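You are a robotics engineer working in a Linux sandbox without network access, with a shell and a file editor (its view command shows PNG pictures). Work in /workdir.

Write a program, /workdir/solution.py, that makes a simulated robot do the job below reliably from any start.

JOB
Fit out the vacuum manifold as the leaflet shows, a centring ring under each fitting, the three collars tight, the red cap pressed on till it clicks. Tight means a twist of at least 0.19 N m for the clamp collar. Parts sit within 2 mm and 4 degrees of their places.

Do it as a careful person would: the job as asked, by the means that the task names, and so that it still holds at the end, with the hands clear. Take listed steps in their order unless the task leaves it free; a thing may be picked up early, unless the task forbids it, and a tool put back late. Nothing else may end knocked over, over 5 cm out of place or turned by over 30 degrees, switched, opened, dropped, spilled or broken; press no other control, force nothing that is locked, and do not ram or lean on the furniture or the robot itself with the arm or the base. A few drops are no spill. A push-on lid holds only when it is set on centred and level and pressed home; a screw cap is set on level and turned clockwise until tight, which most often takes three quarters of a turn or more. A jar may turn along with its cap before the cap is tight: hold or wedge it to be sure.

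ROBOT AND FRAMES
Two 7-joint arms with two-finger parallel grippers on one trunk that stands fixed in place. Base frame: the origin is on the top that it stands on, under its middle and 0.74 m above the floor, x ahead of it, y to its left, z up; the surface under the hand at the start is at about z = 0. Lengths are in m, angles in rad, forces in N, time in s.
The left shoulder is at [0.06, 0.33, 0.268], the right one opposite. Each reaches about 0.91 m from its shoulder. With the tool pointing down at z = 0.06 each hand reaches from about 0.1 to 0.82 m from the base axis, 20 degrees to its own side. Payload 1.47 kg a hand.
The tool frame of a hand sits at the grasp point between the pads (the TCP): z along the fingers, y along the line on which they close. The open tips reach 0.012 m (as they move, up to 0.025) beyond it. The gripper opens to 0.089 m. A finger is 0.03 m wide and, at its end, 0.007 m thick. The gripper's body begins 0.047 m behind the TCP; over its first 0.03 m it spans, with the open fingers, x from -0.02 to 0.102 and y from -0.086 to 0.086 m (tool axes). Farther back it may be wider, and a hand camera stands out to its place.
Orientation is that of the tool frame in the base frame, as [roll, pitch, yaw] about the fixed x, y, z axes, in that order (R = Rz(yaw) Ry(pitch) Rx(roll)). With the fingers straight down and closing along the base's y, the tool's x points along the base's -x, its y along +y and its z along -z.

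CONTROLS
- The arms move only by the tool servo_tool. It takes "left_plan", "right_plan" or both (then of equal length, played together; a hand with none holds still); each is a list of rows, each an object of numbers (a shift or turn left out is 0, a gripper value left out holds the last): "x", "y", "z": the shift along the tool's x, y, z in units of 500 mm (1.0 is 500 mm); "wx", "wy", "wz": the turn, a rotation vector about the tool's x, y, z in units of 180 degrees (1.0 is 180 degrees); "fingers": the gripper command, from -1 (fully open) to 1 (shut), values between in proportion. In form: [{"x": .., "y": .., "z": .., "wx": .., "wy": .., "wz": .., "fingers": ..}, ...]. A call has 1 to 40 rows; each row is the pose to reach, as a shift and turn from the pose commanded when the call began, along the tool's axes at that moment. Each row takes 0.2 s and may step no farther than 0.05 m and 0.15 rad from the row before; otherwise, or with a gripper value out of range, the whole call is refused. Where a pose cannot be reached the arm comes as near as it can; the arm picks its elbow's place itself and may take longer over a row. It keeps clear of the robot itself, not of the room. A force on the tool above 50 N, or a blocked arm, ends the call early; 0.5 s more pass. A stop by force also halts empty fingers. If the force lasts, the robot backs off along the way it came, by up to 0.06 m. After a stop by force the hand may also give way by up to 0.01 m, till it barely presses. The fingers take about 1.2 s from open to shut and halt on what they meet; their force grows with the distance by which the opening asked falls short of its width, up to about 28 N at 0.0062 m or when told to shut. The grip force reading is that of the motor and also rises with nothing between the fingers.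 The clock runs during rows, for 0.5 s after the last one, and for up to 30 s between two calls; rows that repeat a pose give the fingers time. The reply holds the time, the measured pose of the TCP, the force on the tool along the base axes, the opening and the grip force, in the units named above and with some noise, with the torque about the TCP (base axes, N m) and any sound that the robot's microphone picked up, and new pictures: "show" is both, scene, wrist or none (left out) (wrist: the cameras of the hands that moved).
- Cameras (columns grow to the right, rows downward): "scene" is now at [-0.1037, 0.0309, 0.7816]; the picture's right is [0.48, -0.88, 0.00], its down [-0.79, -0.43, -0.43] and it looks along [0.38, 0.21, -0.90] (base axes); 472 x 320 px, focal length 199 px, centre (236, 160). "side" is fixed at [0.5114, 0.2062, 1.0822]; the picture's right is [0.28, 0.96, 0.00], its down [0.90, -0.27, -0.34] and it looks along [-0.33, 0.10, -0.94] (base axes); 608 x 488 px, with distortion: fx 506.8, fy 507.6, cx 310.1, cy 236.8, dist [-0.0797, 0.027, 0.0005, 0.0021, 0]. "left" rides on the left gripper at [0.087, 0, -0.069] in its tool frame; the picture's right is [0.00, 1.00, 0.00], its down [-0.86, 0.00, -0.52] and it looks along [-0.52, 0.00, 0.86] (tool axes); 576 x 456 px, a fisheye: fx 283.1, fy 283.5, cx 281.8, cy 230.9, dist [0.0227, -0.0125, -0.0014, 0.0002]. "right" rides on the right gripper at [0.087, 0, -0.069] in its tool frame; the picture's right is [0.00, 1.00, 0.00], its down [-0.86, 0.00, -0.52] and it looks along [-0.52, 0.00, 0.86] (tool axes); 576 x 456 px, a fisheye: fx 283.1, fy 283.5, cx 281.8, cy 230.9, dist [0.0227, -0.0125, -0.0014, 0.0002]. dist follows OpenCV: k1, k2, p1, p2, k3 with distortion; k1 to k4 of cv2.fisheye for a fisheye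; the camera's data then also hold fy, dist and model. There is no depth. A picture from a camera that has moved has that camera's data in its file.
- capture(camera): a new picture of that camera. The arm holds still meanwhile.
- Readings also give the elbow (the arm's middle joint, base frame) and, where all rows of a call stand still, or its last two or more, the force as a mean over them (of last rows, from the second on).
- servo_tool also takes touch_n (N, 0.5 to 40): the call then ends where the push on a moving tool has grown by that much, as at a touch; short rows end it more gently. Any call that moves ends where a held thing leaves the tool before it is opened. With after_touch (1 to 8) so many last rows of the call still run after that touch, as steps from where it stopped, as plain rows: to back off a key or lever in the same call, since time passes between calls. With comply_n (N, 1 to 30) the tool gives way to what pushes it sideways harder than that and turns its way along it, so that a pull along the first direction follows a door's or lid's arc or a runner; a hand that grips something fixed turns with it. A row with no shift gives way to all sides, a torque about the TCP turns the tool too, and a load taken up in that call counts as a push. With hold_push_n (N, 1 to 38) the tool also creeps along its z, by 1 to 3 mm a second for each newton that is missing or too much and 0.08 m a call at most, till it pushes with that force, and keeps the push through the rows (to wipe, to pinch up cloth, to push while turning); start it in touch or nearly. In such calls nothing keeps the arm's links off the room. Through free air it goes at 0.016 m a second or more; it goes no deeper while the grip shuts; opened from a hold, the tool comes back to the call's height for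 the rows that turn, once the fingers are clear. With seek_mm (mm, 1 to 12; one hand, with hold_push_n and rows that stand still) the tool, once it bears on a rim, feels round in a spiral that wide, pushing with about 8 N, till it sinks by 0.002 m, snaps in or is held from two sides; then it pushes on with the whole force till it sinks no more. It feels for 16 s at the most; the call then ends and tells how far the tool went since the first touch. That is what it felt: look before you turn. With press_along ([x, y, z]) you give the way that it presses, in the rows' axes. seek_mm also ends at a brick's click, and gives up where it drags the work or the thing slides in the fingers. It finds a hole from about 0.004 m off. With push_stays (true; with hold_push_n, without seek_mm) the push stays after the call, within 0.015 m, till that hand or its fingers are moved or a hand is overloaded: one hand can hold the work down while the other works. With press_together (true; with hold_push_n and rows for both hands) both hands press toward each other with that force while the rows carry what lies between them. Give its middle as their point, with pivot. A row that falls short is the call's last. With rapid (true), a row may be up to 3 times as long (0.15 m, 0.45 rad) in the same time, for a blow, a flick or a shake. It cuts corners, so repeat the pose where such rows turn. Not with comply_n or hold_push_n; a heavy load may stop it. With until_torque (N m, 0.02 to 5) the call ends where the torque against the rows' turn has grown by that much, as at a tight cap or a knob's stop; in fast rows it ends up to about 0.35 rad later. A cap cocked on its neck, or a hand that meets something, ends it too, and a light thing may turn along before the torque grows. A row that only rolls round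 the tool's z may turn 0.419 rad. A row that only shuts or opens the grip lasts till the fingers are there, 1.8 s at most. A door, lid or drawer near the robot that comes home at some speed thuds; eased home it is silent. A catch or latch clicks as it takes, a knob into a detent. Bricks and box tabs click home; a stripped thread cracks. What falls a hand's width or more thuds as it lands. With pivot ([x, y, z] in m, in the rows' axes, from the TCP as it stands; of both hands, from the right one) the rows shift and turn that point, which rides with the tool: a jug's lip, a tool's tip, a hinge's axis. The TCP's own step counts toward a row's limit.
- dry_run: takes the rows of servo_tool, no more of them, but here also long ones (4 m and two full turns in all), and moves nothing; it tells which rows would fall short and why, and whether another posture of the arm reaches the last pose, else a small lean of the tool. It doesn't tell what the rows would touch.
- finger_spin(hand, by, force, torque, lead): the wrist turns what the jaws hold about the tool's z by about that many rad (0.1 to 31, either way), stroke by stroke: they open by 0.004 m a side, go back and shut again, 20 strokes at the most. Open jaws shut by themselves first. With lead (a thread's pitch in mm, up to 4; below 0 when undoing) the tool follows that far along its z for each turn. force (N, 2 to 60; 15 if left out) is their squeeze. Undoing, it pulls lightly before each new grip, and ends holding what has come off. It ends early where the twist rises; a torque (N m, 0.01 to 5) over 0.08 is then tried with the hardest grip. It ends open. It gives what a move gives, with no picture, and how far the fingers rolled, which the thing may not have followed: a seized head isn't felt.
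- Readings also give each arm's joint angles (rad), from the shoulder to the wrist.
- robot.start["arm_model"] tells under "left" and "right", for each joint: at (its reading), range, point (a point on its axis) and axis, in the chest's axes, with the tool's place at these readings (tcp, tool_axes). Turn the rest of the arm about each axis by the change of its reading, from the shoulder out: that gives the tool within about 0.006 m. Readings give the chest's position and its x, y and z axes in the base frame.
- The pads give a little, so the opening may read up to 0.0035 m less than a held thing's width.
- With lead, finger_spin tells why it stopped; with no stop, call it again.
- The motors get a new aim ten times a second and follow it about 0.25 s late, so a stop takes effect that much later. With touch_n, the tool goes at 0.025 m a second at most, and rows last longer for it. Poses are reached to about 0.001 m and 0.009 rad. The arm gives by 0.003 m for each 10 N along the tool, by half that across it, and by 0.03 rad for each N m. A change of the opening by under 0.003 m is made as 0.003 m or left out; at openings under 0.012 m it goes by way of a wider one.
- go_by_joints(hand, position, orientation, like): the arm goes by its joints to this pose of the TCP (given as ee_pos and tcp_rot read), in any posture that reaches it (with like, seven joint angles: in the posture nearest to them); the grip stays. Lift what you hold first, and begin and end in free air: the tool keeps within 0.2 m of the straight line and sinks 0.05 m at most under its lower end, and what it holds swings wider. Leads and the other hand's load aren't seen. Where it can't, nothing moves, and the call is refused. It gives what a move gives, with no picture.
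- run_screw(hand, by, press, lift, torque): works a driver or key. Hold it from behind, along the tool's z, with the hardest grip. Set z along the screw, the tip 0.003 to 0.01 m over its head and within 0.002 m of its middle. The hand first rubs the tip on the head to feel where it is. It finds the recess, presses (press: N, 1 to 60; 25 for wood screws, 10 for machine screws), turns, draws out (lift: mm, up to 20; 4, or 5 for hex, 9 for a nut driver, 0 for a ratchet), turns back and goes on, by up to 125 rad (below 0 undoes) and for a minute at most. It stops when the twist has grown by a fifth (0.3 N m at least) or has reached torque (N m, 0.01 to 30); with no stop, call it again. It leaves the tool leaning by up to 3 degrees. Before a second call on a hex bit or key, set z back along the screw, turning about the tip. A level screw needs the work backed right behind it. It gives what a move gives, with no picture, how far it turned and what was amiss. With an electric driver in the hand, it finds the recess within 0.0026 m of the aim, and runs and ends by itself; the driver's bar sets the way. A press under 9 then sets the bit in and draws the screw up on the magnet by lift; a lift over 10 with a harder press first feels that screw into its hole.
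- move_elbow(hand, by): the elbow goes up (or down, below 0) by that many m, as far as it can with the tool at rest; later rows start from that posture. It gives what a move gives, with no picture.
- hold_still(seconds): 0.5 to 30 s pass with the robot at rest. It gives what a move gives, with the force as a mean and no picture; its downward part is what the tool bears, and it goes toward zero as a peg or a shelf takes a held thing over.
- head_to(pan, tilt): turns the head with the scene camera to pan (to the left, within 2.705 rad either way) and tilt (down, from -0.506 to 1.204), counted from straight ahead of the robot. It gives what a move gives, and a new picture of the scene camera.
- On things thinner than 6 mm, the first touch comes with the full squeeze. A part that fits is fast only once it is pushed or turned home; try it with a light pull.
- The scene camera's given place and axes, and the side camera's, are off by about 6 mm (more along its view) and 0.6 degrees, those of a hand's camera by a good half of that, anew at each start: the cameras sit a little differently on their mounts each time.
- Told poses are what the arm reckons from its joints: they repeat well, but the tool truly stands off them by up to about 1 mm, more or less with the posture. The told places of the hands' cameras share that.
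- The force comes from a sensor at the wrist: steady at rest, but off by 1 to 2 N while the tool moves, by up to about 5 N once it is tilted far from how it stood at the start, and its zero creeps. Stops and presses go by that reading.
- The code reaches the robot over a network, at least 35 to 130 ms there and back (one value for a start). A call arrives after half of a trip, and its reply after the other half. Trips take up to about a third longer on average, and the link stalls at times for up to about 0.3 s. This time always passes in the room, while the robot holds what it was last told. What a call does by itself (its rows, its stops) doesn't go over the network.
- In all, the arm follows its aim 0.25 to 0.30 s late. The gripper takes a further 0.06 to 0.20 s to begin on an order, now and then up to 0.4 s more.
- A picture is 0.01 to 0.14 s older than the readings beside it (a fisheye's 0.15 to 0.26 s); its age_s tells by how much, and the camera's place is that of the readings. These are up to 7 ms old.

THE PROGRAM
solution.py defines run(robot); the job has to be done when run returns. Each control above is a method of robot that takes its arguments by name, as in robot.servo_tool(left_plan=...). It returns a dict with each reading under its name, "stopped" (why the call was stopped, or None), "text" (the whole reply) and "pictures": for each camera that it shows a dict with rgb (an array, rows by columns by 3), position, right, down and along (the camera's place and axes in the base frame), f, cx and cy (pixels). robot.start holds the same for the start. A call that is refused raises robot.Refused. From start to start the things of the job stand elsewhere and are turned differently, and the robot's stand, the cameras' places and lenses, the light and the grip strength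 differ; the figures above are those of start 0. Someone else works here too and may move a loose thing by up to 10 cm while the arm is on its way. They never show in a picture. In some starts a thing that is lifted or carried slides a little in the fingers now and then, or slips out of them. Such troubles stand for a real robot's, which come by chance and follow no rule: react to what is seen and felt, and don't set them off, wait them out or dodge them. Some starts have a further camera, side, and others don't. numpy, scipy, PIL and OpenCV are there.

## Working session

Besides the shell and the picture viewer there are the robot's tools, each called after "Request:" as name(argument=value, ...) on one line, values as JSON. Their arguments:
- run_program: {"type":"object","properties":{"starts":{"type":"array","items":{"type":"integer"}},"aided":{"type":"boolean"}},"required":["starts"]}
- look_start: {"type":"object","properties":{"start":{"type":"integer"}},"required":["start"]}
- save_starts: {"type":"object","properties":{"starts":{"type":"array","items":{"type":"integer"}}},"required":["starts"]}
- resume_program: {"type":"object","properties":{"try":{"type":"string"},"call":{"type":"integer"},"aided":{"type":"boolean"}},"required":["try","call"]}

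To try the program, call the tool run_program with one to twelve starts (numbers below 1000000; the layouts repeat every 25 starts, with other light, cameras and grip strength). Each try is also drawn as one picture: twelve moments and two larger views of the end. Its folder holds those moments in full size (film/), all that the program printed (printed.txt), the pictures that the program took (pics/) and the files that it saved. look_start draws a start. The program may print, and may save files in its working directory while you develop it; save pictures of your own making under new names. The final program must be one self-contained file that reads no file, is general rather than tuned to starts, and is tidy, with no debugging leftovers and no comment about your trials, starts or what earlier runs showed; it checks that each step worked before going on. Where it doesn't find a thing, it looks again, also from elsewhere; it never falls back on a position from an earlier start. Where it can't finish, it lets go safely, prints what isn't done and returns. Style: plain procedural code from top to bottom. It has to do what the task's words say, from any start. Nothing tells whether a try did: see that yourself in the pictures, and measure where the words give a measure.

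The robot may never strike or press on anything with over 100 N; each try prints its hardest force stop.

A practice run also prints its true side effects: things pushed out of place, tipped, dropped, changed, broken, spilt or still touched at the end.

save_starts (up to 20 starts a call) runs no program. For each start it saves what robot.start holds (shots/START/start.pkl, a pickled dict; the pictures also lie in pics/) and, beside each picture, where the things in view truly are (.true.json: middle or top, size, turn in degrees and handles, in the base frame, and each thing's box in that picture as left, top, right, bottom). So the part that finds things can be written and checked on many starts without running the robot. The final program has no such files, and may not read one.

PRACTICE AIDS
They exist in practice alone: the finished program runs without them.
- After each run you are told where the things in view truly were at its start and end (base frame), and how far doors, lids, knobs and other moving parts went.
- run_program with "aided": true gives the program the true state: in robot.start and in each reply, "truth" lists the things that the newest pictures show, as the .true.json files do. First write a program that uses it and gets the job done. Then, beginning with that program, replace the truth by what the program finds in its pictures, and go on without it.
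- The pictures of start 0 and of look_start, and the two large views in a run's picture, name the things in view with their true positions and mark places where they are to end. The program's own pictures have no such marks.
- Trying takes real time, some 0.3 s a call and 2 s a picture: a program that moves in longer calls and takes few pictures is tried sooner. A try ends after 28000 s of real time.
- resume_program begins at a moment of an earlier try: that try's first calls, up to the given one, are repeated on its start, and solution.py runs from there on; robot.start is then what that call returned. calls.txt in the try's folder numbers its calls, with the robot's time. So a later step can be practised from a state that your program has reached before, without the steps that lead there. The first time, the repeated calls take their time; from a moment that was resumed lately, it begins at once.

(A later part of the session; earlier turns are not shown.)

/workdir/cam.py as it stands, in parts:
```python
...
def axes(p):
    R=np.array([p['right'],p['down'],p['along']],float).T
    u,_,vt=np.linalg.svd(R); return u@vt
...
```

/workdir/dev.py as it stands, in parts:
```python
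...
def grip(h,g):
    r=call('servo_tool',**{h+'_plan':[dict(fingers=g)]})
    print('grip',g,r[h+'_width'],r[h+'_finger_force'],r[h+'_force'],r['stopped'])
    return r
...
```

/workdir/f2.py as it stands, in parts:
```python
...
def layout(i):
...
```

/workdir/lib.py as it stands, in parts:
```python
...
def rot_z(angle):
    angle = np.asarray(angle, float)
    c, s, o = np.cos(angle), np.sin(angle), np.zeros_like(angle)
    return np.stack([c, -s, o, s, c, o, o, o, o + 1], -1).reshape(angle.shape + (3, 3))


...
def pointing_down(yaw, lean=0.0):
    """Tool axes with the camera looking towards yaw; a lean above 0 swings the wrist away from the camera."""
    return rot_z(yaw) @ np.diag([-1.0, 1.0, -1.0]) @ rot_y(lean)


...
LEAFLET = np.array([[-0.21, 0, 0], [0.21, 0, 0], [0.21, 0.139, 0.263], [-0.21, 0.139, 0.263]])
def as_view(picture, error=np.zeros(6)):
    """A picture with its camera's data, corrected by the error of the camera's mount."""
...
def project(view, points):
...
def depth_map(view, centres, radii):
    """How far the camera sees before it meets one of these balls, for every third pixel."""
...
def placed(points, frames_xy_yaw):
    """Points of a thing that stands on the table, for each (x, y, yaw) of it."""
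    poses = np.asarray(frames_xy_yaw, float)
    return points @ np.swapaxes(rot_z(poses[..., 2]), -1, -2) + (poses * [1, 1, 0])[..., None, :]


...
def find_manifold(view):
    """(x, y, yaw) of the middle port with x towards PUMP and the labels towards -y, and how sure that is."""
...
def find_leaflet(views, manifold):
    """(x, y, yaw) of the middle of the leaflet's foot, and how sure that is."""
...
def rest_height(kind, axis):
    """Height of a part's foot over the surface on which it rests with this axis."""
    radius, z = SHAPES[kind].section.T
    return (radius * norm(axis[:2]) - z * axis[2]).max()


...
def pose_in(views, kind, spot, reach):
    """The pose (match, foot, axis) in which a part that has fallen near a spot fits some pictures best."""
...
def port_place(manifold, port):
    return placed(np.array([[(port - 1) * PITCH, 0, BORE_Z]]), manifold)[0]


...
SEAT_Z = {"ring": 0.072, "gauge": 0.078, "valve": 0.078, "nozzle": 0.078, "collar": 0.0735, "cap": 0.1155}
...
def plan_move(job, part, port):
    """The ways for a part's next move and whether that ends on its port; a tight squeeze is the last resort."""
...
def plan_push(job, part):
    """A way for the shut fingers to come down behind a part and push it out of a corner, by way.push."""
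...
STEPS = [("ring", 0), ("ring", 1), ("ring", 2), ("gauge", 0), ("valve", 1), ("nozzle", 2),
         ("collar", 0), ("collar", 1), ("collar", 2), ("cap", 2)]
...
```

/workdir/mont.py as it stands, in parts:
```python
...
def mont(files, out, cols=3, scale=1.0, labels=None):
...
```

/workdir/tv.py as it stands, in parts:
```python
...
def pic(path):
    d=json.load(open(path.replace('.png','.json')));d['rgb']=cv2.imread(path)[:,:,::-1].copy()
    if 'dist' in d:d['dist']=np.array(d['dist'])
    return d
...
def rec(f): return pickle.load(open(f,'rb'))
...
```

View /workdir/m244.png

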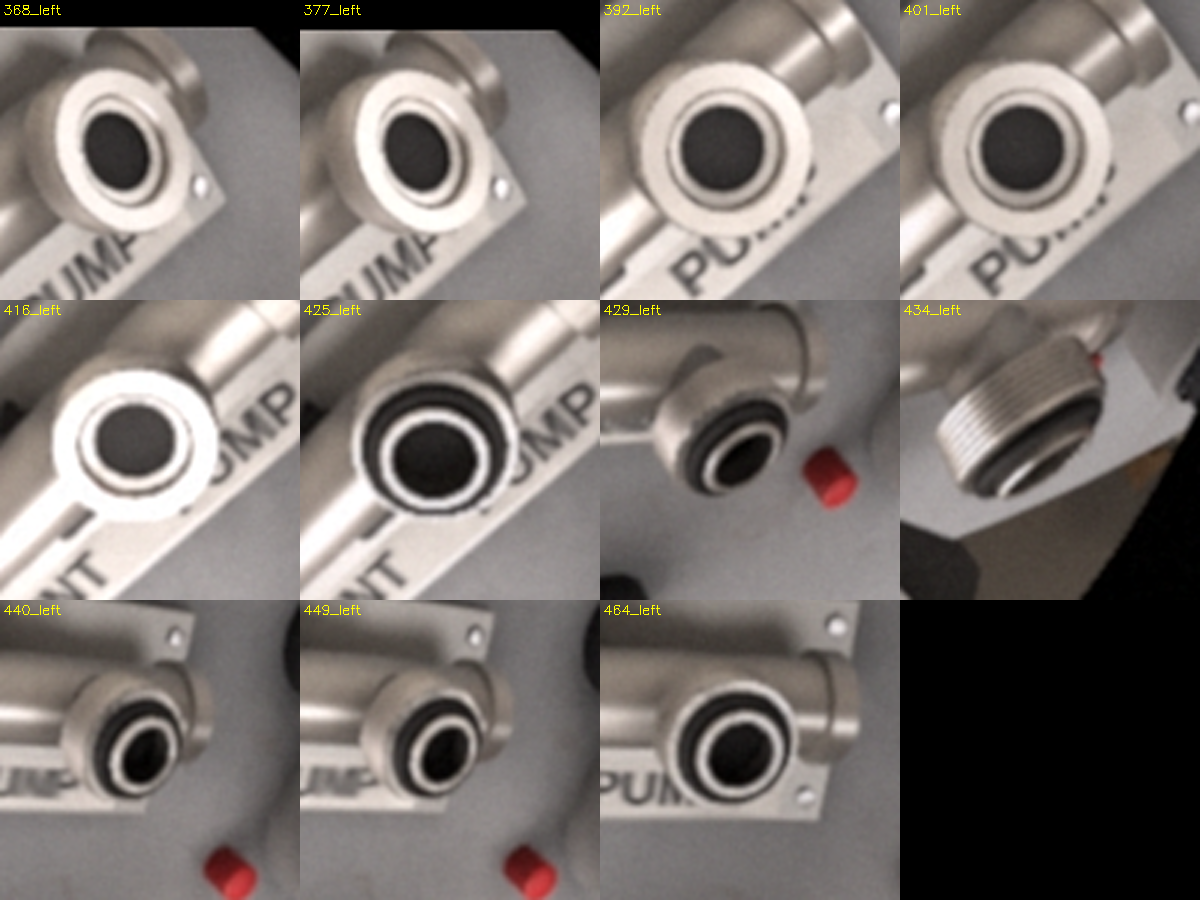

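View /workdir/m249.png

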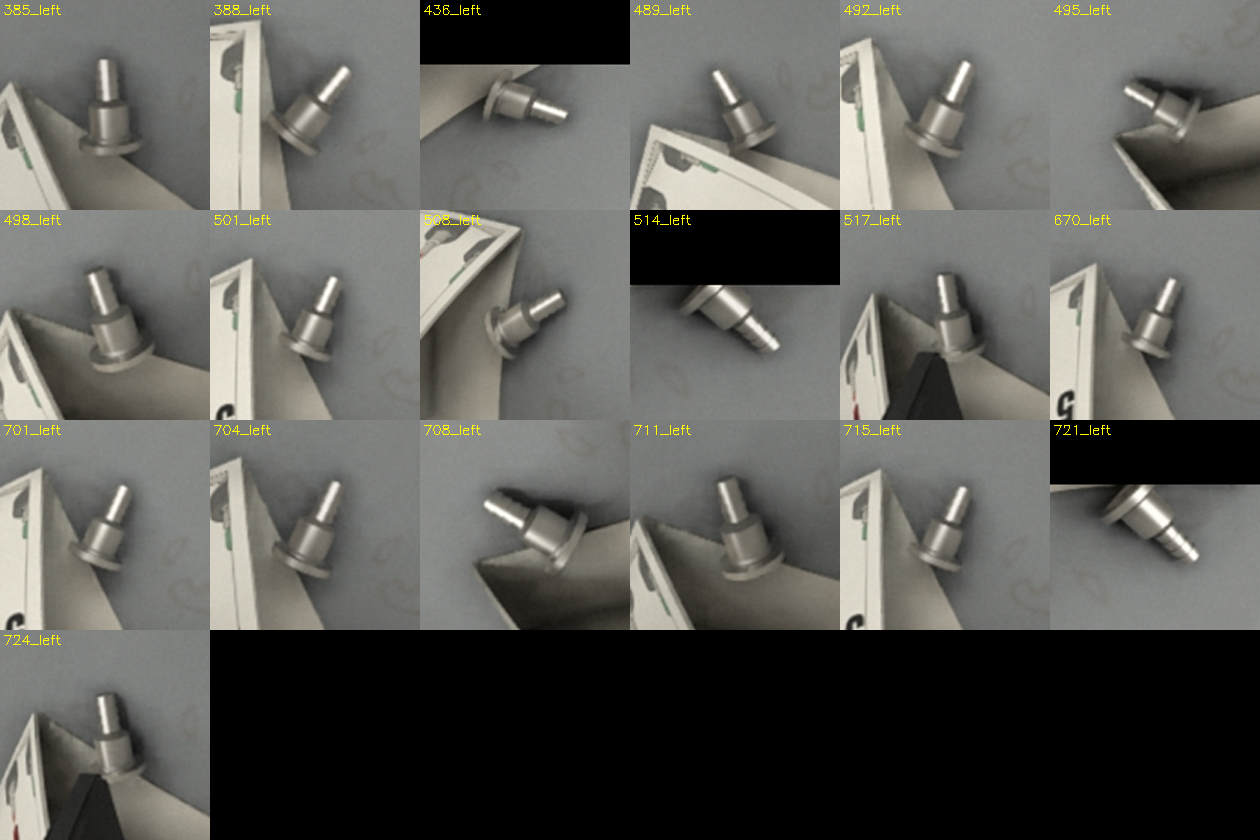

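```bash
cd /workdir && grep -n -i "leaflet" src/*.py | cut -c1-200; echo; sed -n '/^# -* clearance/,/^def ranked_postures/p' src/a_kin.py | head -150; cat hook.py; cat build.py
```

```text
src/c_see.py:7:LEAFLET = np.array([[-0.21, 0, 0], [0.21, 0, 0], [0.21, 0.139, 0.263], [-0.21, 0.139, 0.263]])
src/c_see.py:169:def find_leaflet(views, manifold):
src/c_see.py:170:    """(x, y, yaw) of the middle of the leaflet's foot, and how sure that is."""
src/c_see.py:171:    rim = np.concatenate([np.linspace(LEAFLET[k - 1], LEAFLET[k], 12)[1:-1] for k in range(4)])
src/c_see.py:172:    inward = np.repeat([np.cross(np.cross(LEAFLET[1] - LEAFLET[0], LEAFLET[3] - LEAFLET[0]), LEAFLET[k] - LEAFLET[k - 1])
src/c_see.py:192:    """Let the leaflet and the manifold with its parts hide what lies behind them, as the robot does."""
src/c_see.py:198:    corner, across, _, up = placed(LEAFLET, job.leaflet)
src/e_room.py:34:    face = unit(np.cross(LEAFLET[1] - LEAFLET[0], LEAFLET[3] - LEAFLET[0])) @ rot_z(job.leaflet[2]).T
src/e_room.py:35:    solids = [np.vstack([block(job.leaflet, [-0.225, -0.012, -1], [0.225, 0.21, 0.275]),
src/e_room.py:36:                         np.append(face, face[:2] @ job.leaflet[:2] + 0.012)]),
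src/f_find.py:233:    """Find the manifold and the leaflet with the head's camera, turning the head and the arms if need be."""
src/f_find.py:245:            sure, job.leaflet = max((find_leaflet([view], job.manifold) for view in views), key=lambda found: found[0])
src/f_find.py:248:    raise Setback("the manifold and the leaflet were not found")
src/j_run.py:31:    """The steps (kind, port, part if it is there already) that are still to be done, in the leaflet's order."""

# ---------------------------------------------------------------- clearance

def arm_balls(hand):
    rows = []
    for frame, a, b, radius in ARM_CAPSULES:
        count = int(np.ceil(norm(np.subtract(b, a)) / radius)) + 1
        rows += [(frame, *point, radius) for point in np.linspace(a, b, count)]
    return np.array(rows) * [1, 1, -1 if hand == "left" else 1, 1, 1]


ARM_BALLS = {hand: arm_balls(hand) for hand in HANDS}


def hand_balls(width, load=None):
    """Balls (x, y, z, radius) of the fingers and of what they hold, in the tool's frame."""
    finger = FINGER_BALLS * [1, 1, -1, 1] + [0, width / 2, tip_reach(width), 0]
    knuckle = np.append((finger[-1, :3] + [0, 0.035, -0.09]) / 2, 0.018)
    side = np.vstack([finger, knuckle])
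    return np.vstack([side, side * [1, -1, 1, 1]] + ([] if load is None else [load]))


def body_balls(hand, joints, width, load=None):
    """Centres (postures, balls, 3), radii and frame numbers of a whole arm."""
    extra = hand_balls(width, load)
    balls = np.vstack([ARM_BALLS[hand], np.c_[np.full(len(extra), 7), extra]])
    chain = frames(hand, np.reshape(joints, (-1, 7)))
    link = balls[:, 0].astype(int)
    centres = np.concatenate([chain[j][0][:, None] + balls[link == j, 1:4] @ np.swapaxes(chain[j][1], 1, 2)
                              for j in np.unique(link)], 1)
    return centres, balls[:, 4], link


def gap_to_capsule(points, a, b, radius):
    a, span = np.asarray(a, float), np.subtract(b, a)
    along = np.clip((points - a) @ span / (span @ span + 1e-12), 0, 1)
    return norm(points - a - along[..., None] * span) - radius


def gap_to_post(points, x, y, radius, top):
    out, over = np.hypot(points[..., 0] - x, points[..., 1] - y) - radius, points[..., 2] - top
    return np.hypot(np.maximum(out, 0), np.maximum(over, 0)) + np.minimum(np.maximum(out, over), 0)


def gap_to_balls(points, centres, radii):
    squares = dot(points, points)[..., None] + dot(centres, centres) - 2 * points @ centres.T
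    return (np.sqrt(np.maximum(squares, 0)) - radii).min(-1)


def gap_to_things(points, room):
    """Distance to the things on the table, less the berth that each is given."""
    gap = np.full(points.shape[:-1], 1.0)
    for post in room["posts"]:
        gap = np.minimum(gap, gap_to_post(points, *post))
    for capsule in room["capsules"]:
        gap = np.minimum(gap, gap_to_capsule(points, *capsule))
    for planes in room["solids"]:
        gap = np.minimum(gap, (points @ planes[:, :3].T - planes[:, 3]).max(-1))
    return gap


def gap_to_trunk(points):
    gap = norm(np.maximum(np.abs(points - MAST_PLATE[0]) - MAST_PLATE[1], 0))
    for capsule in MAST:
        gap = np.minimum(gap, gap_to_capsule(points, *capsule))
    gap = np.minimum(gap, gap_to_post(points, 0, 0, 0.05, 0.04))
    for x, y, _ in SHOULDER.values():
        gap = np.minimum(gap, gap_to_post(points, x, y, 0.048, 0.27))
        gap = np.minimum(gap, gap_to_post(points, x, y, 0.064, 0.012))
        gap = np.minimum(gap, gap_to_post(points, x - 0.07, y, 0.028, 0.05))
    return gap


def clearance(hand, joints, room, width, load=None, hand_only=False):
    """Room left round the arm and the hand with its load, for each posture."""
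    centres, radii, link = body_balls(hand, joints, width, load)
    outer = link >= 2
    gap = gap_to_things(centres, room) - radii
    gap[:, outer] = np.minimum(gap[:, outer], gap_to_trunk(centres[:, outer]) - radii[outer] - 0.006)
    gap = np.minimum(gap, gap_to_balls(centres, *room["other arm"]) - radii - 0.025)
    if hand_only:
        return gap[:, link == 7].min(1)
    far, near = link >= 5, link <= 2
    apart = norm(centres[:, far, None] - centres[:, None, near]) - radii[near]
    gap[:, far] = np.minimum(gap[:, far], apart.min(-1) - radii[far] - 0.008)
    far, near = link == 7, link == 3
    apart = norm(centres[:, far, None] - centres[:, None, near]) - radii[near]
    gap[:, far] = np.minimum(gap[:, far], apart.min(-1) - radii[far])
    bulky = np.arange(len(radii)) < len(ARM_BALLS[hand])
    gap[:, bulky] = np.minimum(gap[:, bulky], centres[:, bulky, 2] - radii[bulky])
    gap[:, ~bulky] = np.minimum(gap[:, ~bulky], 4 * (centres[:, ~bulky, 2] - radii[~bulky]) - 0.005)
    return np.minimum(gap[:, link < 7].min(1) - 0.01, gap[:, link == 7].min(1))


def awkwardness(joints):
    """How far postures are from elbow up, wrist straight and the joints in mid range."""
    joints = np.asarray(joints)
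    edge = np.maximum(0, 0.5 - np.minimum(joints - LOW, HIGH - joints))
    return (0.5 * joints[..., 4] ** 2 + 0.15 * joints[..., 2] ** 2 + 0.03 * joints[..., 0] ** 2
            + 0.02 * joints[..., 6] ** 2 + 3 * (edge ** 2).sum(-1) + 2 * np.maximum(0, 0.6 - joints[..., 5]))


def between(a, b, step=0.04):
    weights = np.array([1, 1, 0.7, 0.7, 0.5, 0.4, 0.2])
    return np.linspace(a, b, int(np.abs((b - a) * weights).max() / step) + 2)


def joint_path(hand, start, goal, room, width, load, rng, margin=0.015):
    """Postures between which the arm can go straight by its joints, or None."""
    at_ends = clearance(hand, [start, goal], room, width, load)

    def free(a, b):
        way = between(a, b, 0.025)
        needed = np.minimum(margin, np.minimum(at_ends[0] - 0.003 + 0.05 * norm(way - start),
                                               at_ends[1] - 0.003 + 0.05 * norm(way - goal)))
        return all((clearance(hand, way[k::4], room, width, load) >= needed[k::4]).all()
                   for k in (2, 0, 1, 3) if len(way) > k)

    if free(start, goal):
        return [goal]
    trees = [[(start, None)], [(goal, None)]]
    for attempt in range(1000):
        grown, other = trees[attempt % 2], trees[1 - attempt % 2]
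        share = rng.uniform(-0.2, 1.2)
        spread = np.array([0.7, 0.5, 0.5, 0.5, 0.4, 0.5, 1.0]) * min(0.4 + attempt / 200, 2.0)
        trial = np.clip(start + share * (goal - start) + spread * rng.normal(size=7), LOW + 0.12, HIGH - 0.12)
        nearest = min(grown, key=lambda node: norm(node[0] - trial))
        trial = nearest[0] + (trial - nearest[0]) * min(1.0, rng.uniform(0.3, 1.2) / norm(trial - nearest[0]))
        if not free(nearest[0], trial):
            continue
        grown.append((trial, nearest))
        partner = min(other, key=lambda node: norm(node[0] - trial))
        if free(trial, partner[0]):
            halves = []
            for node in (grown[-1], partner)[::-1 if attempt % 2 else 1]:
                halves.append([])
                while node:
                    halves[-1].append(node[0])
                    node = node[1]
            way = halves[0][::-1] + halves[1]
            path, here = [], 0
            while here < len(way) - 1:
                here = next(k for k in range(len(way) - 1, here, -1) if k == here + 1 or free(way[here], way[k]))
                path.append(way[here])
            return path
    return joint_path(hand, start, goal, room, width, load, rng, 0.003) if margin > 0.003 else None


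import pickle as _pk, os as _os, sys as _sys
np.set_printoptions(precision=1, suppress=True, linewidth=200)
_n = [0, 0]
_log = open("log.txt", "w")
def note(*a):
    first = str(a[0]) if a else ""
    _log.write(("\n" if first[:4] in ("ring", "gaug", "valv", "nozz", "coll", "cap2", "turn", "cap ", "SET:") else "") + " ".join(map(str, a)) + "; "); _log.flush()
_order = order
def order(job, control, **arguments):
    _n[1] += 1
    reply = _order(job, control, **arguments)
    if control == "capture":
        _n[0] += 1
        cam = arguments["camera"]
        f = _sys._getframe(); names = []
        while f and len(names) < 5: names.append(f.f_code.co_name); f = f.f_back
        if "calibrate" not in names: _log.write(f"v{_n[0]} ")
        _pk.dump(dict(camera=cam, picture=reply["pictures"][cam], truth=reply.get("truth"), tag=names[2:], call=_n[1],
                      error=job.mount_error[cam], manifold=getattr(job, "manifold", None), leaflet=getattr(job, "leaflet", None),
                      mounts=dict(job.mount_error), manifold_for=dict(job.manifold_for), stand=job.stand,
                      parts=[(p.kind, p.foot, p.axis, p.port) for p in job.parts],
                      grip={h: g and (g.part.kind, g.foot, g.lean) for h, g in job.grip.items()},
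                      state={k: v for k, v in job.state.items() if k.startswith(("left_", "right_", "t")) and k not in ("text", "truth")}),
                 open(f"v{_n[0]:03d}.pkl", "wb"))
    else:
        odd = [l for l in reply["text"].splitlines() if "heard" in l]
        if reply["stopped"] and not ("touch_n" in arguments or "until_torque" in arguments): odd.append(reply["stopped"][:90])
        if reply["stopped"] and "leaves" in reply["stopped"] + "" or reply["stopped"] and "held" in reply["stopped"]: odd.append(reply["stopped"][:90])
        big = max(np.abs(reply[h + "_force"]).max() for h in HANDS)
        if big > 30 or reply["stopped"] and "50" in reply["stopped"]: odd.append("FORCE %.0f %s %s" % (big, [f.name for f in __import__("traceback").extract_stack()[-5:-2]], (reply["stopped"] or "")[:80]))
        if odd: _log.write(f"<<call {_n[1]} {control} {odd}>> ")
    return reply
import glob,sys
parts=sorted(glob.glob('/workdir/src/[a-y]_*.py'))
text=''.join(open(p).read() for p in parts)
open('/workdir/lib.py','w').write(text)
if len(sys.argv)>1: open('/workdir/solution.py','w').write(text+open(sys.argv[1]).read())
```

```bash
cd /workdir && cat src/e_room.py; cat ed.py; cat lg.py
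```

```text
# ---------------------------------------------------------------- getting about

PORT_TOP = 0.074
WORK_AREA = np.array([[-0.58, -0.30], [0.58, 0.36]])
BACK_LIMIT = 0.47
CLUTTER_TOP = 0.07
SWINGS = np.linspace(-2.8, 2.8, 15)


def block(pose, low, high):
    """The six planes of a box that is given in the frame (x, y, yaw) of a thing on the table."""
    axes, origin = rot_z(pose[2]).T, pose * [1, 1, 0]
    return np.vstack([np.c_[axes, axes @ origin + high], np.c_[-axes, -(axes @ origin + low)]])


def port_place(manifold, port):
    return placed(np.array([[(port - 1) * PITCH, 0, BORE_Z]]), manifold)[0]


def part_balls(kind, foot, axis, around=6):
    """Balls (x, y, z, radius) that cover a part."""
    shape, balls = SHAPES[kind], []
    for z in np.linspace(0.006, shape.height - 0.004, 1 + int(shape.height / 0.018)):
        radius = max(r for r, top in shape.steps if top > z - 0.005)
        ring = rot_z(np.arange(around) * 2 * np.pi / around) @ [max(radius - 0.007, 0), 0, z]
        balls.append(np.c_[foot + ring @ axes_along(axis).T, np.full(around, 0.008)])
    return np.vstack(balls)


def room_for(job, hand, without=(), cluttered=False):
    """What an arm has to keep clear of, with the other arm as a bare column; cluttered fills the table."""
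    face = unit(np.cross(LEAFLET[1] - LEAFLET[0], LEAFLET[3] - LEAFLET[0])) @ rot_z(job.leaflet[2]).T
    solids = [np.vstack([block(job.leaflet, [-0.225, -0.012, -1], [0.225, 0.21, 0.275]),
                         np.append(face, face[:2] @ job.leaflet[:2] + 0.012)]),
              block(job.manifold, [-2, BACK_LIMIT, -1], [2, 2, 2]),
              block(job.manifold, [-0.156, -0.057, -1], [0.156, 0.037, 0.008])]
    posts = [(*port_place(job.manifold, port)[:2], 0.021, PORT_TOP) for port in range(3) if port not in without]
    if cluttered:
        solids.append(block(job.manifold, [-2, -2, -1], [2, 2, CLUTTER_TOP]))
    elif job.stand is not None and "stand" not in without:
        solids.append(block(job.stand, [-0.102, -0.03, -1], [0.102, 0.03, 0.008]))
        posts += [(x, y, *step) for x, y, _ in placed(PEGS, job.stand) for step in ((0.0135, PEG_Z), (0.009, 0.021))]
    capsules = [(*placed(np.array([[-0.12, 0, 0.036], [0.12, 0, 0.036]]), job.manifold), 0.021)]
    for part in job.parts:
        shape = SHAPES[part.kind]
        if part.foot is None or part in without:
            continue
        if part.axis[2] < 0.9:
            capsules += [(ball[:3], ball[:3], ball[3]) for ball in part_balls(part.kind, part.foot, part.axis)]
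        else:
            posts += [(*part.foot[:2], radius, part.foot[2] + top) for radius, top in shape.steps]
    column = SHOULDER[OTHER[hand]] + np.arange(-0.2, 0.61, 0.05)[:, None] * UP
    radii = np.where(column[:, 2] < 0.2, 0.03, 0.065)
    return {"posts": posts, "capsules": capsules, "solids": solids, "other arm": (column, radii)}


def beside_other_arm(job, hand, room):
    centres, radii, _ = body_balls(OTHER[hand], reading(job, OTHER[hand], "joint angles"), reading(job, OTHER[hand], "width"))
    return {**room, "other arm": (centres[0], radii)}


def ranked_postures(job, hand, pose, room, width, load=None, margin=0.004):
    """Postures for a tool pose that keep a margin to everything, the best first, with their costs."""
    joints = postures(hand, *pose, count=60)
    costs = awkwardness(joints) + 0.02 * norm(joints - reading(job, hand, "joint angles")) ** 2
    costs = costs + sum(3 * np.exp(-(norm(joints - failed) / 0.6) ** 2) for failed in job.shunned)
    joints, costs = joints[np.argsort(costs)[:40]], np.sort(costs)[:40]
    if not len(joints) or clearance(hand, joints[:1], room, width, load, hand_only=True)[0] < margin:
        return joints[:0], costs[:0]
    gaps = clearance(hand, joints, room, width, load)
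    costs = costs + 60 * np.maximum(0, 0.02 - gaps)
    ranks = [k for k in np.argsort(costs) if gaps[k] >= margin]
    return joints[ranks], costs[ranks]


def drive(job, hand, goal):
    """Take an arm to a posture on a free way; where none is found, it first goes back the way it came."""
    room = beside_other_arm(job, hand, room_for(job, hand, cluttered=True))
    body = (room, reading(job, hand, "width"), job.grip[hand] and job.grip[hand].balls, job.rng)
    way = [reading(job, hand, "joint angles")]
    path = joint_path(hand, way[0], goal, *body)
    if path is None and job.trail[hand]:
        for earlier in job.trail[hand][-2::-1]:
            way += joint_path(hand, way[-1], earlier, *body) or []
        path = joint_path(hand, way[-1], goal, *body)
        note("<<retrace", path is not None, ">>")
    if path is None:
        raise Setback(f"no free way for the {hand} arm")
    job.trail[hand] = way + path
    for start, end in zip(way + path, (way + path)[1:]):
        go_by_joints(job, hand, start, end)


def parked_choice(job, hand, needed):
    """The upright posture of an arm that leaves most room for these postures of the other, and that room."""
    now = reading(job, hand, "joint angles")
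    choices = np.tile(PARKED, (len(SWINGS) + 1, 1))
    choices[:, 0], choices[:, 6] = np.append(now[0], SWINGS), now[6] if job.parked[hand] else now[6] / 2
    centres, radii, _ = body_balls(OTHER[hand], needed, FULL_WIDTH)
    room = room_for(job, hand)
    room["other arm"] = (centres.reshape(-1, 3), np.tile(radii, len(centres)))
    gaps = clearance(hand, choices, room, FULL_WIDTH)
    best = np.argmax(np.minimum(gaps, 0.025) - 0.001 * np.abs(choices[:, 0] - now[0]))
    return choices[best], gaps[best]


def park(job, hand, needed=()):
    """Stand an arm upright, swung away from where the other arm is and needs to go."""
    joints, gap = parked_choice(job, hand, np.vstack([reading(job, OTHER[hand], "joint angles"), *needed]))
    if gap < 0:
        joints, _ = parked_choice(job, hand, needed)
        park(job, OTHER[hand], [joints])
    if norm(joints - reading(job, hand, "joint angles")) > 0.1:
        drive(job, hand, joints)
    job.parked[hand] = True


def travel(job, hand, goal, later=()):
    job.last_goal = goal
    park(job, OTHER[hand], [goal, *later])
    job.parked[hand] = False
    drive(job, hand, goal)


def viewpoint(job, hand, target, distance, yaws, slant):
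    """The cheapest posture from which the hand's camera has a free look at a point, with its cost."""
    room = room_for(job, hand, cluttered=True)
    opaque = {**room, "posts": [], "solids": room["solids"][:1]}
    best = (np.inf, None)
    for yaw in yaws:
        axes = pointing_down(yaw)
        eye = target - distance * axes @ [-np.sin(slant), 0, np.cos(slant)]
        sight = np.linspace(target + 0.03 * unit(eye - target), eye, 25)
        if gap_to_trunk(sight[1:]).min() < 0.01 or gap_to_things(sight, opaque).min() < 0:
            continue
        joints, costs = ranked_postures(job, hand, (eye - axes @ CAMERA_AT, axes), room, FULL_WIDTH, margin=0.015)
        if len(joints) and costs[0] < best[0] and parked_choice(job, OTHER[hand], joints[:1])[1] > 0.005:
            best = (costs[0], joints[0])
    return best


def look_from(job, hand, joints):
    """The hand's picture from a posture, or None if the arm does not get there."""
    try:
        travel(job, hand, joints)
    except Setback:
        note("<<no view>>")
        job.shunned.append(joints)
        return None
    if reading(job, hand, "width") < FULL_WIDTH - 0.005:
        set_opening(job, hand, FULL_WIDTH)
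    return look(job, hand)


def calibrate(job, hand):
    """Look at the bores from all sides, and from that find how the camera sits and where the manifold is."""
    middle = port_place(job.manifold, 1)
    stations = [viewpoint(job, hand, middle, distance, yaw + np.array([-0.25, 0, 0.25]), slant)[1]
                for yaw, (distance, slant) in zip(np.arange(8) * np.pi / 4, itertools.cycle([(0.16, 0.5), (0.27, 0.3)]))]
    stations = sorted((joints for joints in stations if joints is not None), key=lambda joints: joints[6])
    views = list(filter(None, (look_from(job, hand, joints) for joints in stations)))
    solve_mount(job, hand, views)
    return views


def solve_mount(job, hand, views):
    guess = np.concatenate([job.mount_error[hand], job.manifold])

    def misses(values):
        pixels = [project(remounted(view, values[:6]), port_place(values[6:], port)) - pixel for view, port, pixel in seen]
        return np.concatenate(pixels + [values[:6] / [0.01, 0.01, 0.01, 0.02, 0.02, 0.02]])

    for reach in (0.028, 0.004, 0.002):
        seen = []
        for view, port in itertools.product(views, range(3)):
            score, centre = fit_outline(remounted(view, guess[:6]), "port", port_place(guess[6:], port), reach=reach)
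            if score > 0.4:
                seen.append((view, port, project(view, centre)))
        if len(seen) < 8:
            raise Setback(f"the {hand} camera does not make out the ports")
        guess = least_squares(misses, guess, loss="cauchy", f_scale=max(0.5, reach * 150), x_scale=0.001).x
    if np.median(np.abs(misses(guess))) > 0.8:
        raise Setback(f"the {hand} camera's views of the ports disagree")
    job.mount_error[hand], job.manifold, job.manifold_for[hand] = guess[:6], guess[6:], guess[6:]
import re
def sub(f,a,b,n=1):
    s=open('src/'+f).read(); assert s.count(a)>=1,(f,a); assert n==0 or s.count(a)==n,(f,a,s.count(a)); open('src/'+f,'w').write(s.replace(a,b))
def swap(f,name,new):
    s=open('src/'+f).read(); m=re.search(r'^def %s\(.*?(?=^\n\n|\Z)'%name,s,re.S|re.M); assert m,name
    open('src/'+f,'w').write(s[:m.start()]+new+s[m.end():])
import sys,re,glob
W=int(sys.argv[1]) if sys.argv[1].isdigit() else 300
for d in sys.argv[1+sys.argv[1].isdigit():]:
  for dd in sorted(glob.glob(f'runs/{d}')):
    print('==',dd)
    for l in open(dd+'/log.txt').read().splitlines():
        odd='<<' in l or 'SET' in l or l.count('touch')>2
        if 'snap' in l: continue
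        l=re.sub(r' +',' ',l); l=re.sub(r'(v\d+ )(?:v\d+ )+(v\d+ )',r'\1.. \2',l); l=re.sub(r"<<call \d+ \w+ \[[^>]*left the tool[^>]*>>","<<slip>>",l)
        l=re.sub(r'(\d{2,})\.\d?(?=[ \]])',r'\1',l)
        if odd: print(l[:W])
```

```bash
cd /workdir && cat mc2.py; sed -n 1,45p src/d_parts.py; sed -n 165,215p src/c_see.py; ls runs | tail -n 40 | tr '\n' ' '
```

```text
from f2 import *
import lib
lib.note=lambda *a:None
def trial(seed):
    rng=np.random.default_rng(seed);i=rng.choice([k for k in range(25) if k!=17]);job=layout(i)
    step=rng.integers(10)
    for kind,port in STEPS[:step+1]:
        part=sorted([p for p in job.parts if p.kind==kind and p.port is None],key=lambda part: norm((part.foot - port_place(job.manifold, port))[:2]))[0]
        if (kind,port)!=STEPS[step]: part.port=port;part.foot=np.append(port_place(job.manifold,port)[:2],SEAT_Z[kind])
    a,b=part.foot*[1,1,0],port_place(job.manifold,port)*[1,1,0];part.foot=None
    room=room_for(job,'left');room['solids']=room['solids'][:2]+[block(job.manifold, [-0.153, -0.055, -1], [0.153, 0.035, 0.006])]+room['solids'][3:]
    while True:
        tilt=rng.choice({'ring':[0],'gauge':[0,1.65,1.65],'valve':[0,1.7,1.7],'nozzle':[0,1.85,1.85],'collar':[0,np.pi/2,np.pi],'cap':[0,np.pi/2,np.pi/2,np.pi]}[kind])
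        axis=rot_z(rng.uniform(0,7))@[np.sin(tilt),0,np.cos(tilt)] if tilt not in (0,np.pi) else np.cos(tilt)*UP
        spot=a+rng.uniform(0,0.9)*(b-a)*(seed<1000)+rng.normal(size=3)*[0.06,0.06,0]
        foot=spot-axis*[1,1,0]*SHAPES[kind].height/2+rest_height(kind,axis)*UP
        B=part_balls(kind,foot,axis,12)
        if min(gap_to_things(B[:,:3],room).min(),gap_to_trunk(B[:,:3]).min())>0.006 and spot[0]>-0.1: break
    t0=time.time()
    views=[[0,0,0]] or [[y for y in YAWS[::2] if any(viewpoint(job,h,spot+0.01*UP,d*s,[y],sl)[1] is not None for h in HANDS for s in (1,1.35) for sl in sls)] for d,sls in ((0.19,(0.45,)),)]
    if len(views[0])<3: views+=[[y for y in YAWS[::2] if any(viewpoint(job,h,spot+0.01*UP,0.24*s,[y],sl)[1] is not None for h in HANDS for s in (1,1.35) for sl in (0.7,0.45))]]
    part.foot,part.axis=foot,axis
    t0=time.time();pl=plan_move(job,part,port);t1=time.time()
    what='direct' if pl and pl[2] else 'none' if not pl else 'right' if (pointing_down(0,pl[0].grip.lean)@pl[0].grip.axis)[2]>min(axis[2]+0.5,0.9) else 'move'
    if not pl:
        w=plan_push(job,part);what+='+push' if w else '+FAIL'
    return (seed,int(i),kind,round(float(tilt),1),spot[:2].round(3).tolist(),round(float(free_table(job,spot,[part],0.012)),3),[len(v) for v in views],what,round(t1-t0),round(time.time()-t1))
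if __name__=='__main__':
    from collections import Counter
    seeds=range(int(sys.argv[1]),int(sys.argv[2])) if len(sys.argv)==3 else map(int,sys.argv[2:])
    with Pool(2) as P: o=P.map(trial,list(seeds),1)
    print(Counter(x[7] for x in o))
    for x in o:
        if x[7][:4] in ('none','move') or x[6][-1]<3: print(*x)


# ---------------------------------------------------------------- the parts

def round_shape(section, rims, walls):
    """A turned part, from millimetres: its half section (r, z), its rims (r, z, rounding) and walls (r, z, z)."""
    solid = np.zeros((320, 120), np.uint8)
    cv2.fillPoly(solid, [np.round(4 * np.array(section)).astype(np.int32)], 1)
    solid = cv2.erode(solid, np.ones((3, 3)), borderType=cv2.BORDER_REPLICATE)
    radius, height = np.max(section, 0) / 1000
    steps = [(r / 1000, z / 1000) for r, z in section if not any(p >= r and q >= z and (p, q) != (r, z) for p, q in section)]
    return SimpleNamespace(solid=solid > 0, rims=np.array(rims) / 1000, walls=np.reshape(walls, (-1, 3)) / 1000,
                           radius=radius, height=height, steps=steps, section=np.array(section) / 1000)


FLANGE = [(0, 0), (20, 0), (20, 5), (12, 5)]
FLANGE_RIMS = [(20, 0.5, 0), (20, 5, 0), (13.3, 0, 0)]
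RING = [(10.5, 0), (13, 0), (13, 3.5), (16.3, 3.5), (17.5, 5), (16.3, 6.5), (13, 6.5), (13, 10), (10.5, 10)]
SHAPES = {
    "port": round_shape([(0, 0), (20.5, 0), (20.5, 4), (14, 4), (14, 0)], [(10.3, 0, 0)], []),
    "ring": round_shape(RING, [(15, 5.1, 2.7), (13, 9.7, 0), (10.4, 9.7, 0)], []),
    "tipped ring": round_shape(RING, [(15.6, 5, 2), (15.6, 5, -2), (13.3, 3.3, 0), (13.3, 6.7, 0)], []),
    "gauge": round_shape(FLANGE + [(12, 20), (15, 21), (15, 66), (13.5, 69), (0, 69)],
                         FLANGE_RIMS + [(14.7, 21, 0), (13.5, 69, 0)], [(15, 22, 65)]),
    "valve": round_shape(FLANGE + [(12, 37), (13.3, 38), (13.3, 53), (12.2, 55), (0, 55)],
                         FLANGE_RIMS + [(13.2, 38, 0), (12.2, 55, 0)], [(13.3, 39, 53)]),
    "nozzle": round_shape(FLANGE + [(12, 26), (6.3, 31), (6.1, 54.3), (0, 54.3)],
                          FLANGE_RIMS + [(12, 26, 0), (6.5, 30.5, 0), (6.1, 54.3, 0)], [(12, 8, 25), (6.5, 32, 52)]),
    "collar": round_shape([(21, 0), (26.7, 0), (26.7, 22), (16.3, 22), (16.3, 15), (21, 15)],
                          [(26.8, 0.7, 0), (26.6, 21.8, 0), (16.3, 21.5, 0), (21, 0.3, 0), (16.3, 15.3, 0)], [(26.7, 2, 21)]),
    "cap": round_shape([(0, 0), (10.5, 0), (10.5, 21.5), (5, 23), (0, 23)],
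                       [(10.5, 0.5, 0), (10.3, 21.5, 0), (7.4, 0, 0)], [(10.5, 2, 21)]),
    "clamped nozzle": round_shape([(0, 0), (26.7, 0), (26.7, 11), (12, 11), (12, 26), (6.3, 31), (6.1, 54.3), (0, 54.3)],
                                  [(26.6, 10.8, 0), (12, 26, 0), (6.5, 30.5, 0), (6.1, 54.3, 0)],
                                  [(12, 12, 25), (6.5, 32, 52)])}
# What gives a part away: weights of red, green and blue (or edges), its height, and annuli (from, to, weight).
DARK = (-1 / 3, -1 / 3, -1 / 3)
CLUES = {"ring": (DARK, 0.005, [(0.0135, 0.0175, 1), (0.021, 0.026, -0.5), (0, 0.012, -0.5)]),
         "gauge": ((-0.5, -0.5, 1), 0.062, [(0, 0.012, 1), (0.034, 0.042, -1)]),
         "valve": ((-0.5, 1, -0.5), 0.05, [(0, 0.011, 1), (0.028, 0.036, -1)]),
         "nozzle": (None, 0.008, [(0, 0.022, 2), (0.036, 0.046, -2)]),
         "collar": (DARK, 0.014, [(0.016, 0.024, 1), (0.036, 0.042, -1)]),
         "cap": ((1, -0.5, -0.5), 0.015, [(0, 0.008, 1), (0.02, 0.028, -1)])}
LEAST_COLOUR = {"ring": 0.5, "gauge": 0.1, "valve": 0.1, "collar": 0.35, "cap": 0.4}
YAWS = np.arange(24) * np.pi / 12
            best = max(best, (score, pose), key=lambda found: found[0])
    return best


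def find_leaflet(views, manifold):
    """(x, y, yaw) of the middle of the leaflet's foot, and how sure that is."""
    rim = np.concatenate([np.linspace(LEAFLET[k - 1], LEAFLET[k], 12)[1:-1] for k in range(4)])
    inward = np.repeat([np.cross(np.cross(LEAFLET[1] - LEAFLET[0], LEAFLET[3] - LEAFLET[0]), LEAFLET[k] - LEAFLET[k - 1])
                        for k in range(4)], 10, 0)
    best = np.append(placed(np.array([[0, 0.25, 0]]), manifold)[0, :2], manifold[2])
    for reach, step, swing, turns in ((0.45, 0.015, 0.7, 19), (0.02, 0.004, 0.08, 9)):
        spots = level_grid(best, reach, step).reshape(-1, 3)
        spots = spots[np.abs(((spots - manifold * [1, 1, 0]) @ rot_z(manifold[2]))[:, 1] - 0.25) < 0.2]
        poses = (spots[:, None] + (best[2] + np.linspace(-swing, swing, turns))[:, None] * UP).reshape(-1, 3)
        offset = unit(inward) * (0.004 + step / 2)
        scores = np.mean([step_across(view, poses, rim + offset, rim - offset).mean(-1) for view in views], 0)
        best = poses[scores.argmax()]
    return scores.max(), best


def hidden_by(view, balls, before=0.0):
    """The same view, with what lies behind some balls (x, y, z, radius), or just before them, out of sight."""
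    depth = np.minimum(view.depth, depth_map(view, balls[:, :3], balls[:, 3]) - before)
    return SimpleNamespace(**{**vars(view), "depth": depth})


def mask_furniture(job, view):
    """Let the leaflet and the manifold with its parts hide what lies behind them, as the robot does."""
    pipe = [(x, 0, 0.036) for x in np.arange(-0.12, 0.121, 0.012)] + [(x, 0, 0.056) for x in (-PITCH, 0, PITCH)]
    balls = [(*centre, 0.021) for centre in placed(np.array(pipe), job.manifold)]
    balls += [(*part.foot + (top - radius / 3) * UP, radius) for part in job.parts if part.port is not None
              for radius, top in SHAPES[part.kind].steps]
    view = hidden_by(view, np.array(balls))
    corner, across, _, up = placed(LEAFLET, job.leaflet)
    face = np.linalg.inv(np.array([across - corner, up - corner, unit(np.cross(across - corner, up - corner))]))
    eye, ways = (view.place - corner) @ face, depth_rays(view) @ face
    reach = -eye[2] / (ways[..., 2] + 1e-9)
    met = (reach > 0) & (np.abs(eye[:2] + reach[..., None] * ways[..., :2] - 0.5) < 0.54).all(-1)
    view.depth = np.where(met, np.minimum(view.depth, reach - 0.03), view.depth)
    return view
030_start213 030_start214 030_start215 030_start216 030_start218 030_start219 030_start220 030_start221 030_start222 030_start223 030_start224 031_start202 031_start206 031_start210 031_start215 031_start224 031_start65 032_start225 032_start226 032_start227 032_start228 032_start229 032_start231 032_start232 032_start233 032_start234 032_start235 032_start240 033_start236 033_start237 033_start238 033_start239 033_start241 033_start243 033_start244 033_start245 033_start246 033_start247 033_start248 033_start249 
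```

```bash
cd /workdir && python3 build.py && cat f2.py | head -30 && cat > c249.py <<'E'
from f2 import *
import lib
lib.note=lambda *a:None
run='runs/033_start249/pics/'
sv=as_view(pic(run+'006_scene.png'),np.zeros(6))
sv.depth=np.full_like(depth_map(sv,np.array([[0,0,-5.]]),np.array([0.001])),9)
s,man=find_manifold(sv); s2,leaf=find_leaflet([sv],man)
print(s,man,s2,leaf,np.degrees(leaf[2]))
# true leaflet foot from its true middle
yaw=np.radians(-129); print('true foot', np.array([0.53,0.017,0])-rot_z(yaw)@[0,0.139/2,0], 'or', np.array([0.53,0.017,0])-rot_z(yaw)@[0,0.1,0])
views=[]
for n in ('385_left','492_left','498_left','708_left'):
    v=as_view(pic(run+n+'.png'),np.zeros(6)); v.depth=np.full_like(depth_map(v,np.array([[0,0,-5.]]),np.array([0.001])),9); views.append(v)
m,foot,axis=pose_in(views[1:3],'nozzle',np.array([0.648,0.229,0]),0.04); print(m,foot,axis,rest_height('nozzle',axis))
loc=lambda p:(p-leaf*[1,1,0])@rot_z(leaf[2])
print('in leaflet frame',loc(foot),axis@rot_z(leaf[2]))
pickle.dump((man,leaf,foot,axis),open('c249.pkl','wb'))
ims=[]
for n in ('385_left','492_left','495_left','498_left','708_left','388_left'):
    p=pic(run+n+'.png');v=as_view(p,np.zeros(6));im=p['rgb'][:,:,::-1].copy()
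    Q=placed(LEAFLET,leaf)
    for k in range(4):
        for q in project(v,np.linspace(Q[k-1],Q[k],80)): 
            if np.isfinite(q).all(): cv2.circle(im,tuple(int(x) for x in q),1,(0,0,255),-1)
    ims.append(im)
mont(ims,'m249b.png',3,0.8)
E
python3 c249.py
```

```text
from tv import *
import sys
from multiprocessing import Pool
CAL={}
for d in sorted(glob.glob('runs/01[345]*')):
    if os.path.exists(d+'/cal.pkl'): CAL[int(d.split('start')[1])%25]=rec(d+'/cal.pkl')
MAN=rec('manifolds.pkl')
for d in sorted(glob.glob('runs/0[2-9]*')):
    if os.path.exists(d+'/v022.pkl'):
        r=rec(d+'/v022.pkl');CAL[int(d.split('start')[1])%25]=(None,{'left':r['manifold']},r['leaflet'])
def layout(i):
    T=rec("all.pkl")[i];job=SimpleNamespace(stand=None,state={},parts=[],parked={h:True for h in HANDS},grip={h:None for h in HANDS},shunned=[],margin=0.004,slack=0.016,graze=0.0,rng=np.random.default_rng(0),trail={h:None for h in HANDS})
    for h in HANDS: job.state[h+'_joint angles']=PARKED.copy();job.state[h+'_width']=FULL_WIDTH
    job.manifold=CAL[i][1]['left'] if i in CAL else np.array(MAN[i][-1] if len(MAN[i])==2 else MAN[i])
    for t in T:
        if t['name'] in KIND:
            p=Part(KIND[t['name']]);p.foot=np.array(t['centre'][:2]+[t['foot_top_z'][0]]);job.parts.append(p)
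        if t['name']=='ring stand': job.stand=np.array(t['centre'][:2]+[np.radians(t['yaw'])])
        if t['name']=='leaflet':
            y=np.radians(t['yaw']);job.leaflet=np.append(np.array(t['centre'][:2])-rot_z(y)[:2,1]*0.096,y)
    if i in CAL: job.leaflet=CAL[i][2]
    return job
def test(i):
    try: job=layout(i)
    except Exception as e: return f'{i} -- {e!r}'
    out=f'{i:2d} n={len(job.parts)} ';t0=time.time()
    for kind,port in STEPS:
        c=sorted([p for p in job.parts if p.kind==kind and p.port is None],key=lambda part: norm((part.foot - port_place(job.manifold, port))[:2]))
        if not c: out+=f'{kind[:3]}? ';continue
        pl=next(filter(None,(plan_move(job,p,port) for p in c)),None)
1.5435605 [ 0.25    0.184  -2.3716] 0.71130145 [ 0.45    0.0835 -2.256 ] -129.2605583639593
true foot [0.476  0.0607 0.    ] or [0.4523 0.0799 0.    ]
0.37801898322850225 [0.6511 0.2038 0.0188] [-0.0657  0.9457 -0.3182] 0.02306306056502048
in leaflet frame [-0.2203  0.0796  0.0188] [-0.6907 -0.6493 -0.3182]
```

View /workdir/m249b.png

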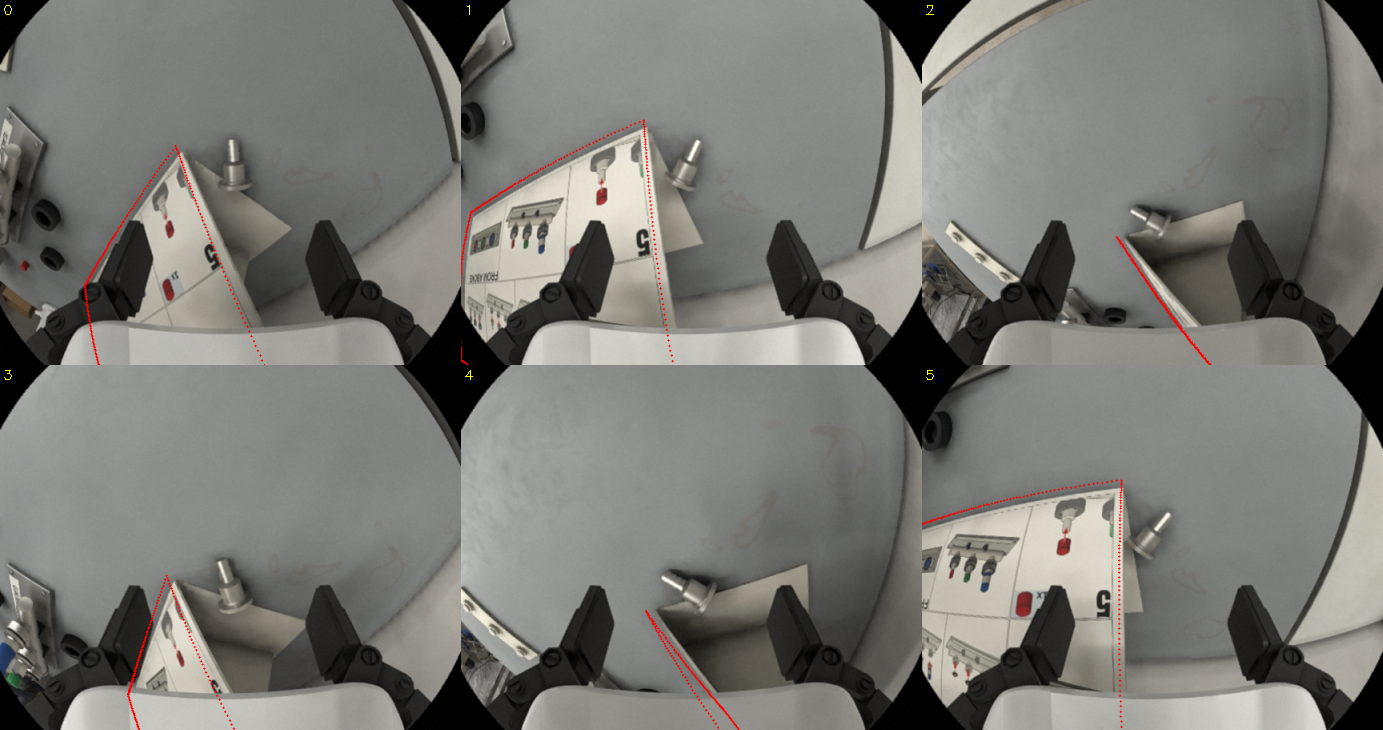

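```bash
cd /workdir && cat > c249b.py <<'E'
from f2 import *
import lib
lib.note=lambda *a:None
man,leaf,foot,axis=rec('c249.pkl')
def mk():
    job=layout(24); job.leaflet=leaf
    for kind,port in STEPS[:5]:
        part=[p for p in job.parts if p.kind==kind and p.port is None][0]
        part.port=port;part.foot=np.append(port_place(job.manifold,port)[:2],SEAT_Z[kind])
    n=[p for p in job.parts if p.kind=='nozzle'][0]
    n.axis=axis; n.foot=np.append(foot[:2],rest_height('nozzle',axis))
    return job,n
_block=lib.block
def run(case):
    berth,spout=case
    lib.block=lambda pose,low,high:_block(pose,[-berth]+low[1:],[berth]+high[1:]) if low[0]==-0.225 else _block(pose,low,high)
    job,n=mk()
    old=lib.places_to_hold
    if spout: lib.places_to_hold=lambda part:old(part)+[(2,0.0125,0.045)]
    t=time.time();pl=lib.plan_move(job,n,2);t1=time.time()
    lib.places_to_hold=old
    out=f'{case} {t1-t:.0f}s '
    if pl: out+=f'{pl[0].hand} w={pl[0].grip.width} margin={job.margin} toolz={pl[0].axes[:,2]} after={(pointing_down(0,pl[0].grip.lean)@pl[0].grip.axis)[2]:.2f}'
    else: out+=f'none; push {bool(lib.plan_push(job,n))}'
    return out
with Pool(2) as P:
    for o in P.map(run,[(0.225,0),(0.225,1),(0.217,0),(0.21,0),(0.205,0),(0.2,0)],1): print(o)
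E
python3 c249b.py
```

```text
(0.225, 0) 3s none; push False
(0.225, 1) 3s left w=0.0125 margin=0.001 toolz=[ 0.0301 -0.4339 -0.9004] after=-0.32
(0.217, 0) 2s left w=0.0245 margin=0.001 toolz=[ 0.0391 -0.5633 -0.8253] after=0.99
(0.21, 0) 1s left w=0.0245 margin=0.004 toolz=[-0.21   -0.5701 -0.7943] after=0.99
(0.205, 0) 0s left w=0.0245 margin=0.004 toolz=[ 0.0391 -0.5633 -0.8253] after=0.99
(0.2, 0) 0s left w=0.0245 margin=0.004 toolz=[ 0.0391 -0.5633 -0.8253] after=0.99
```

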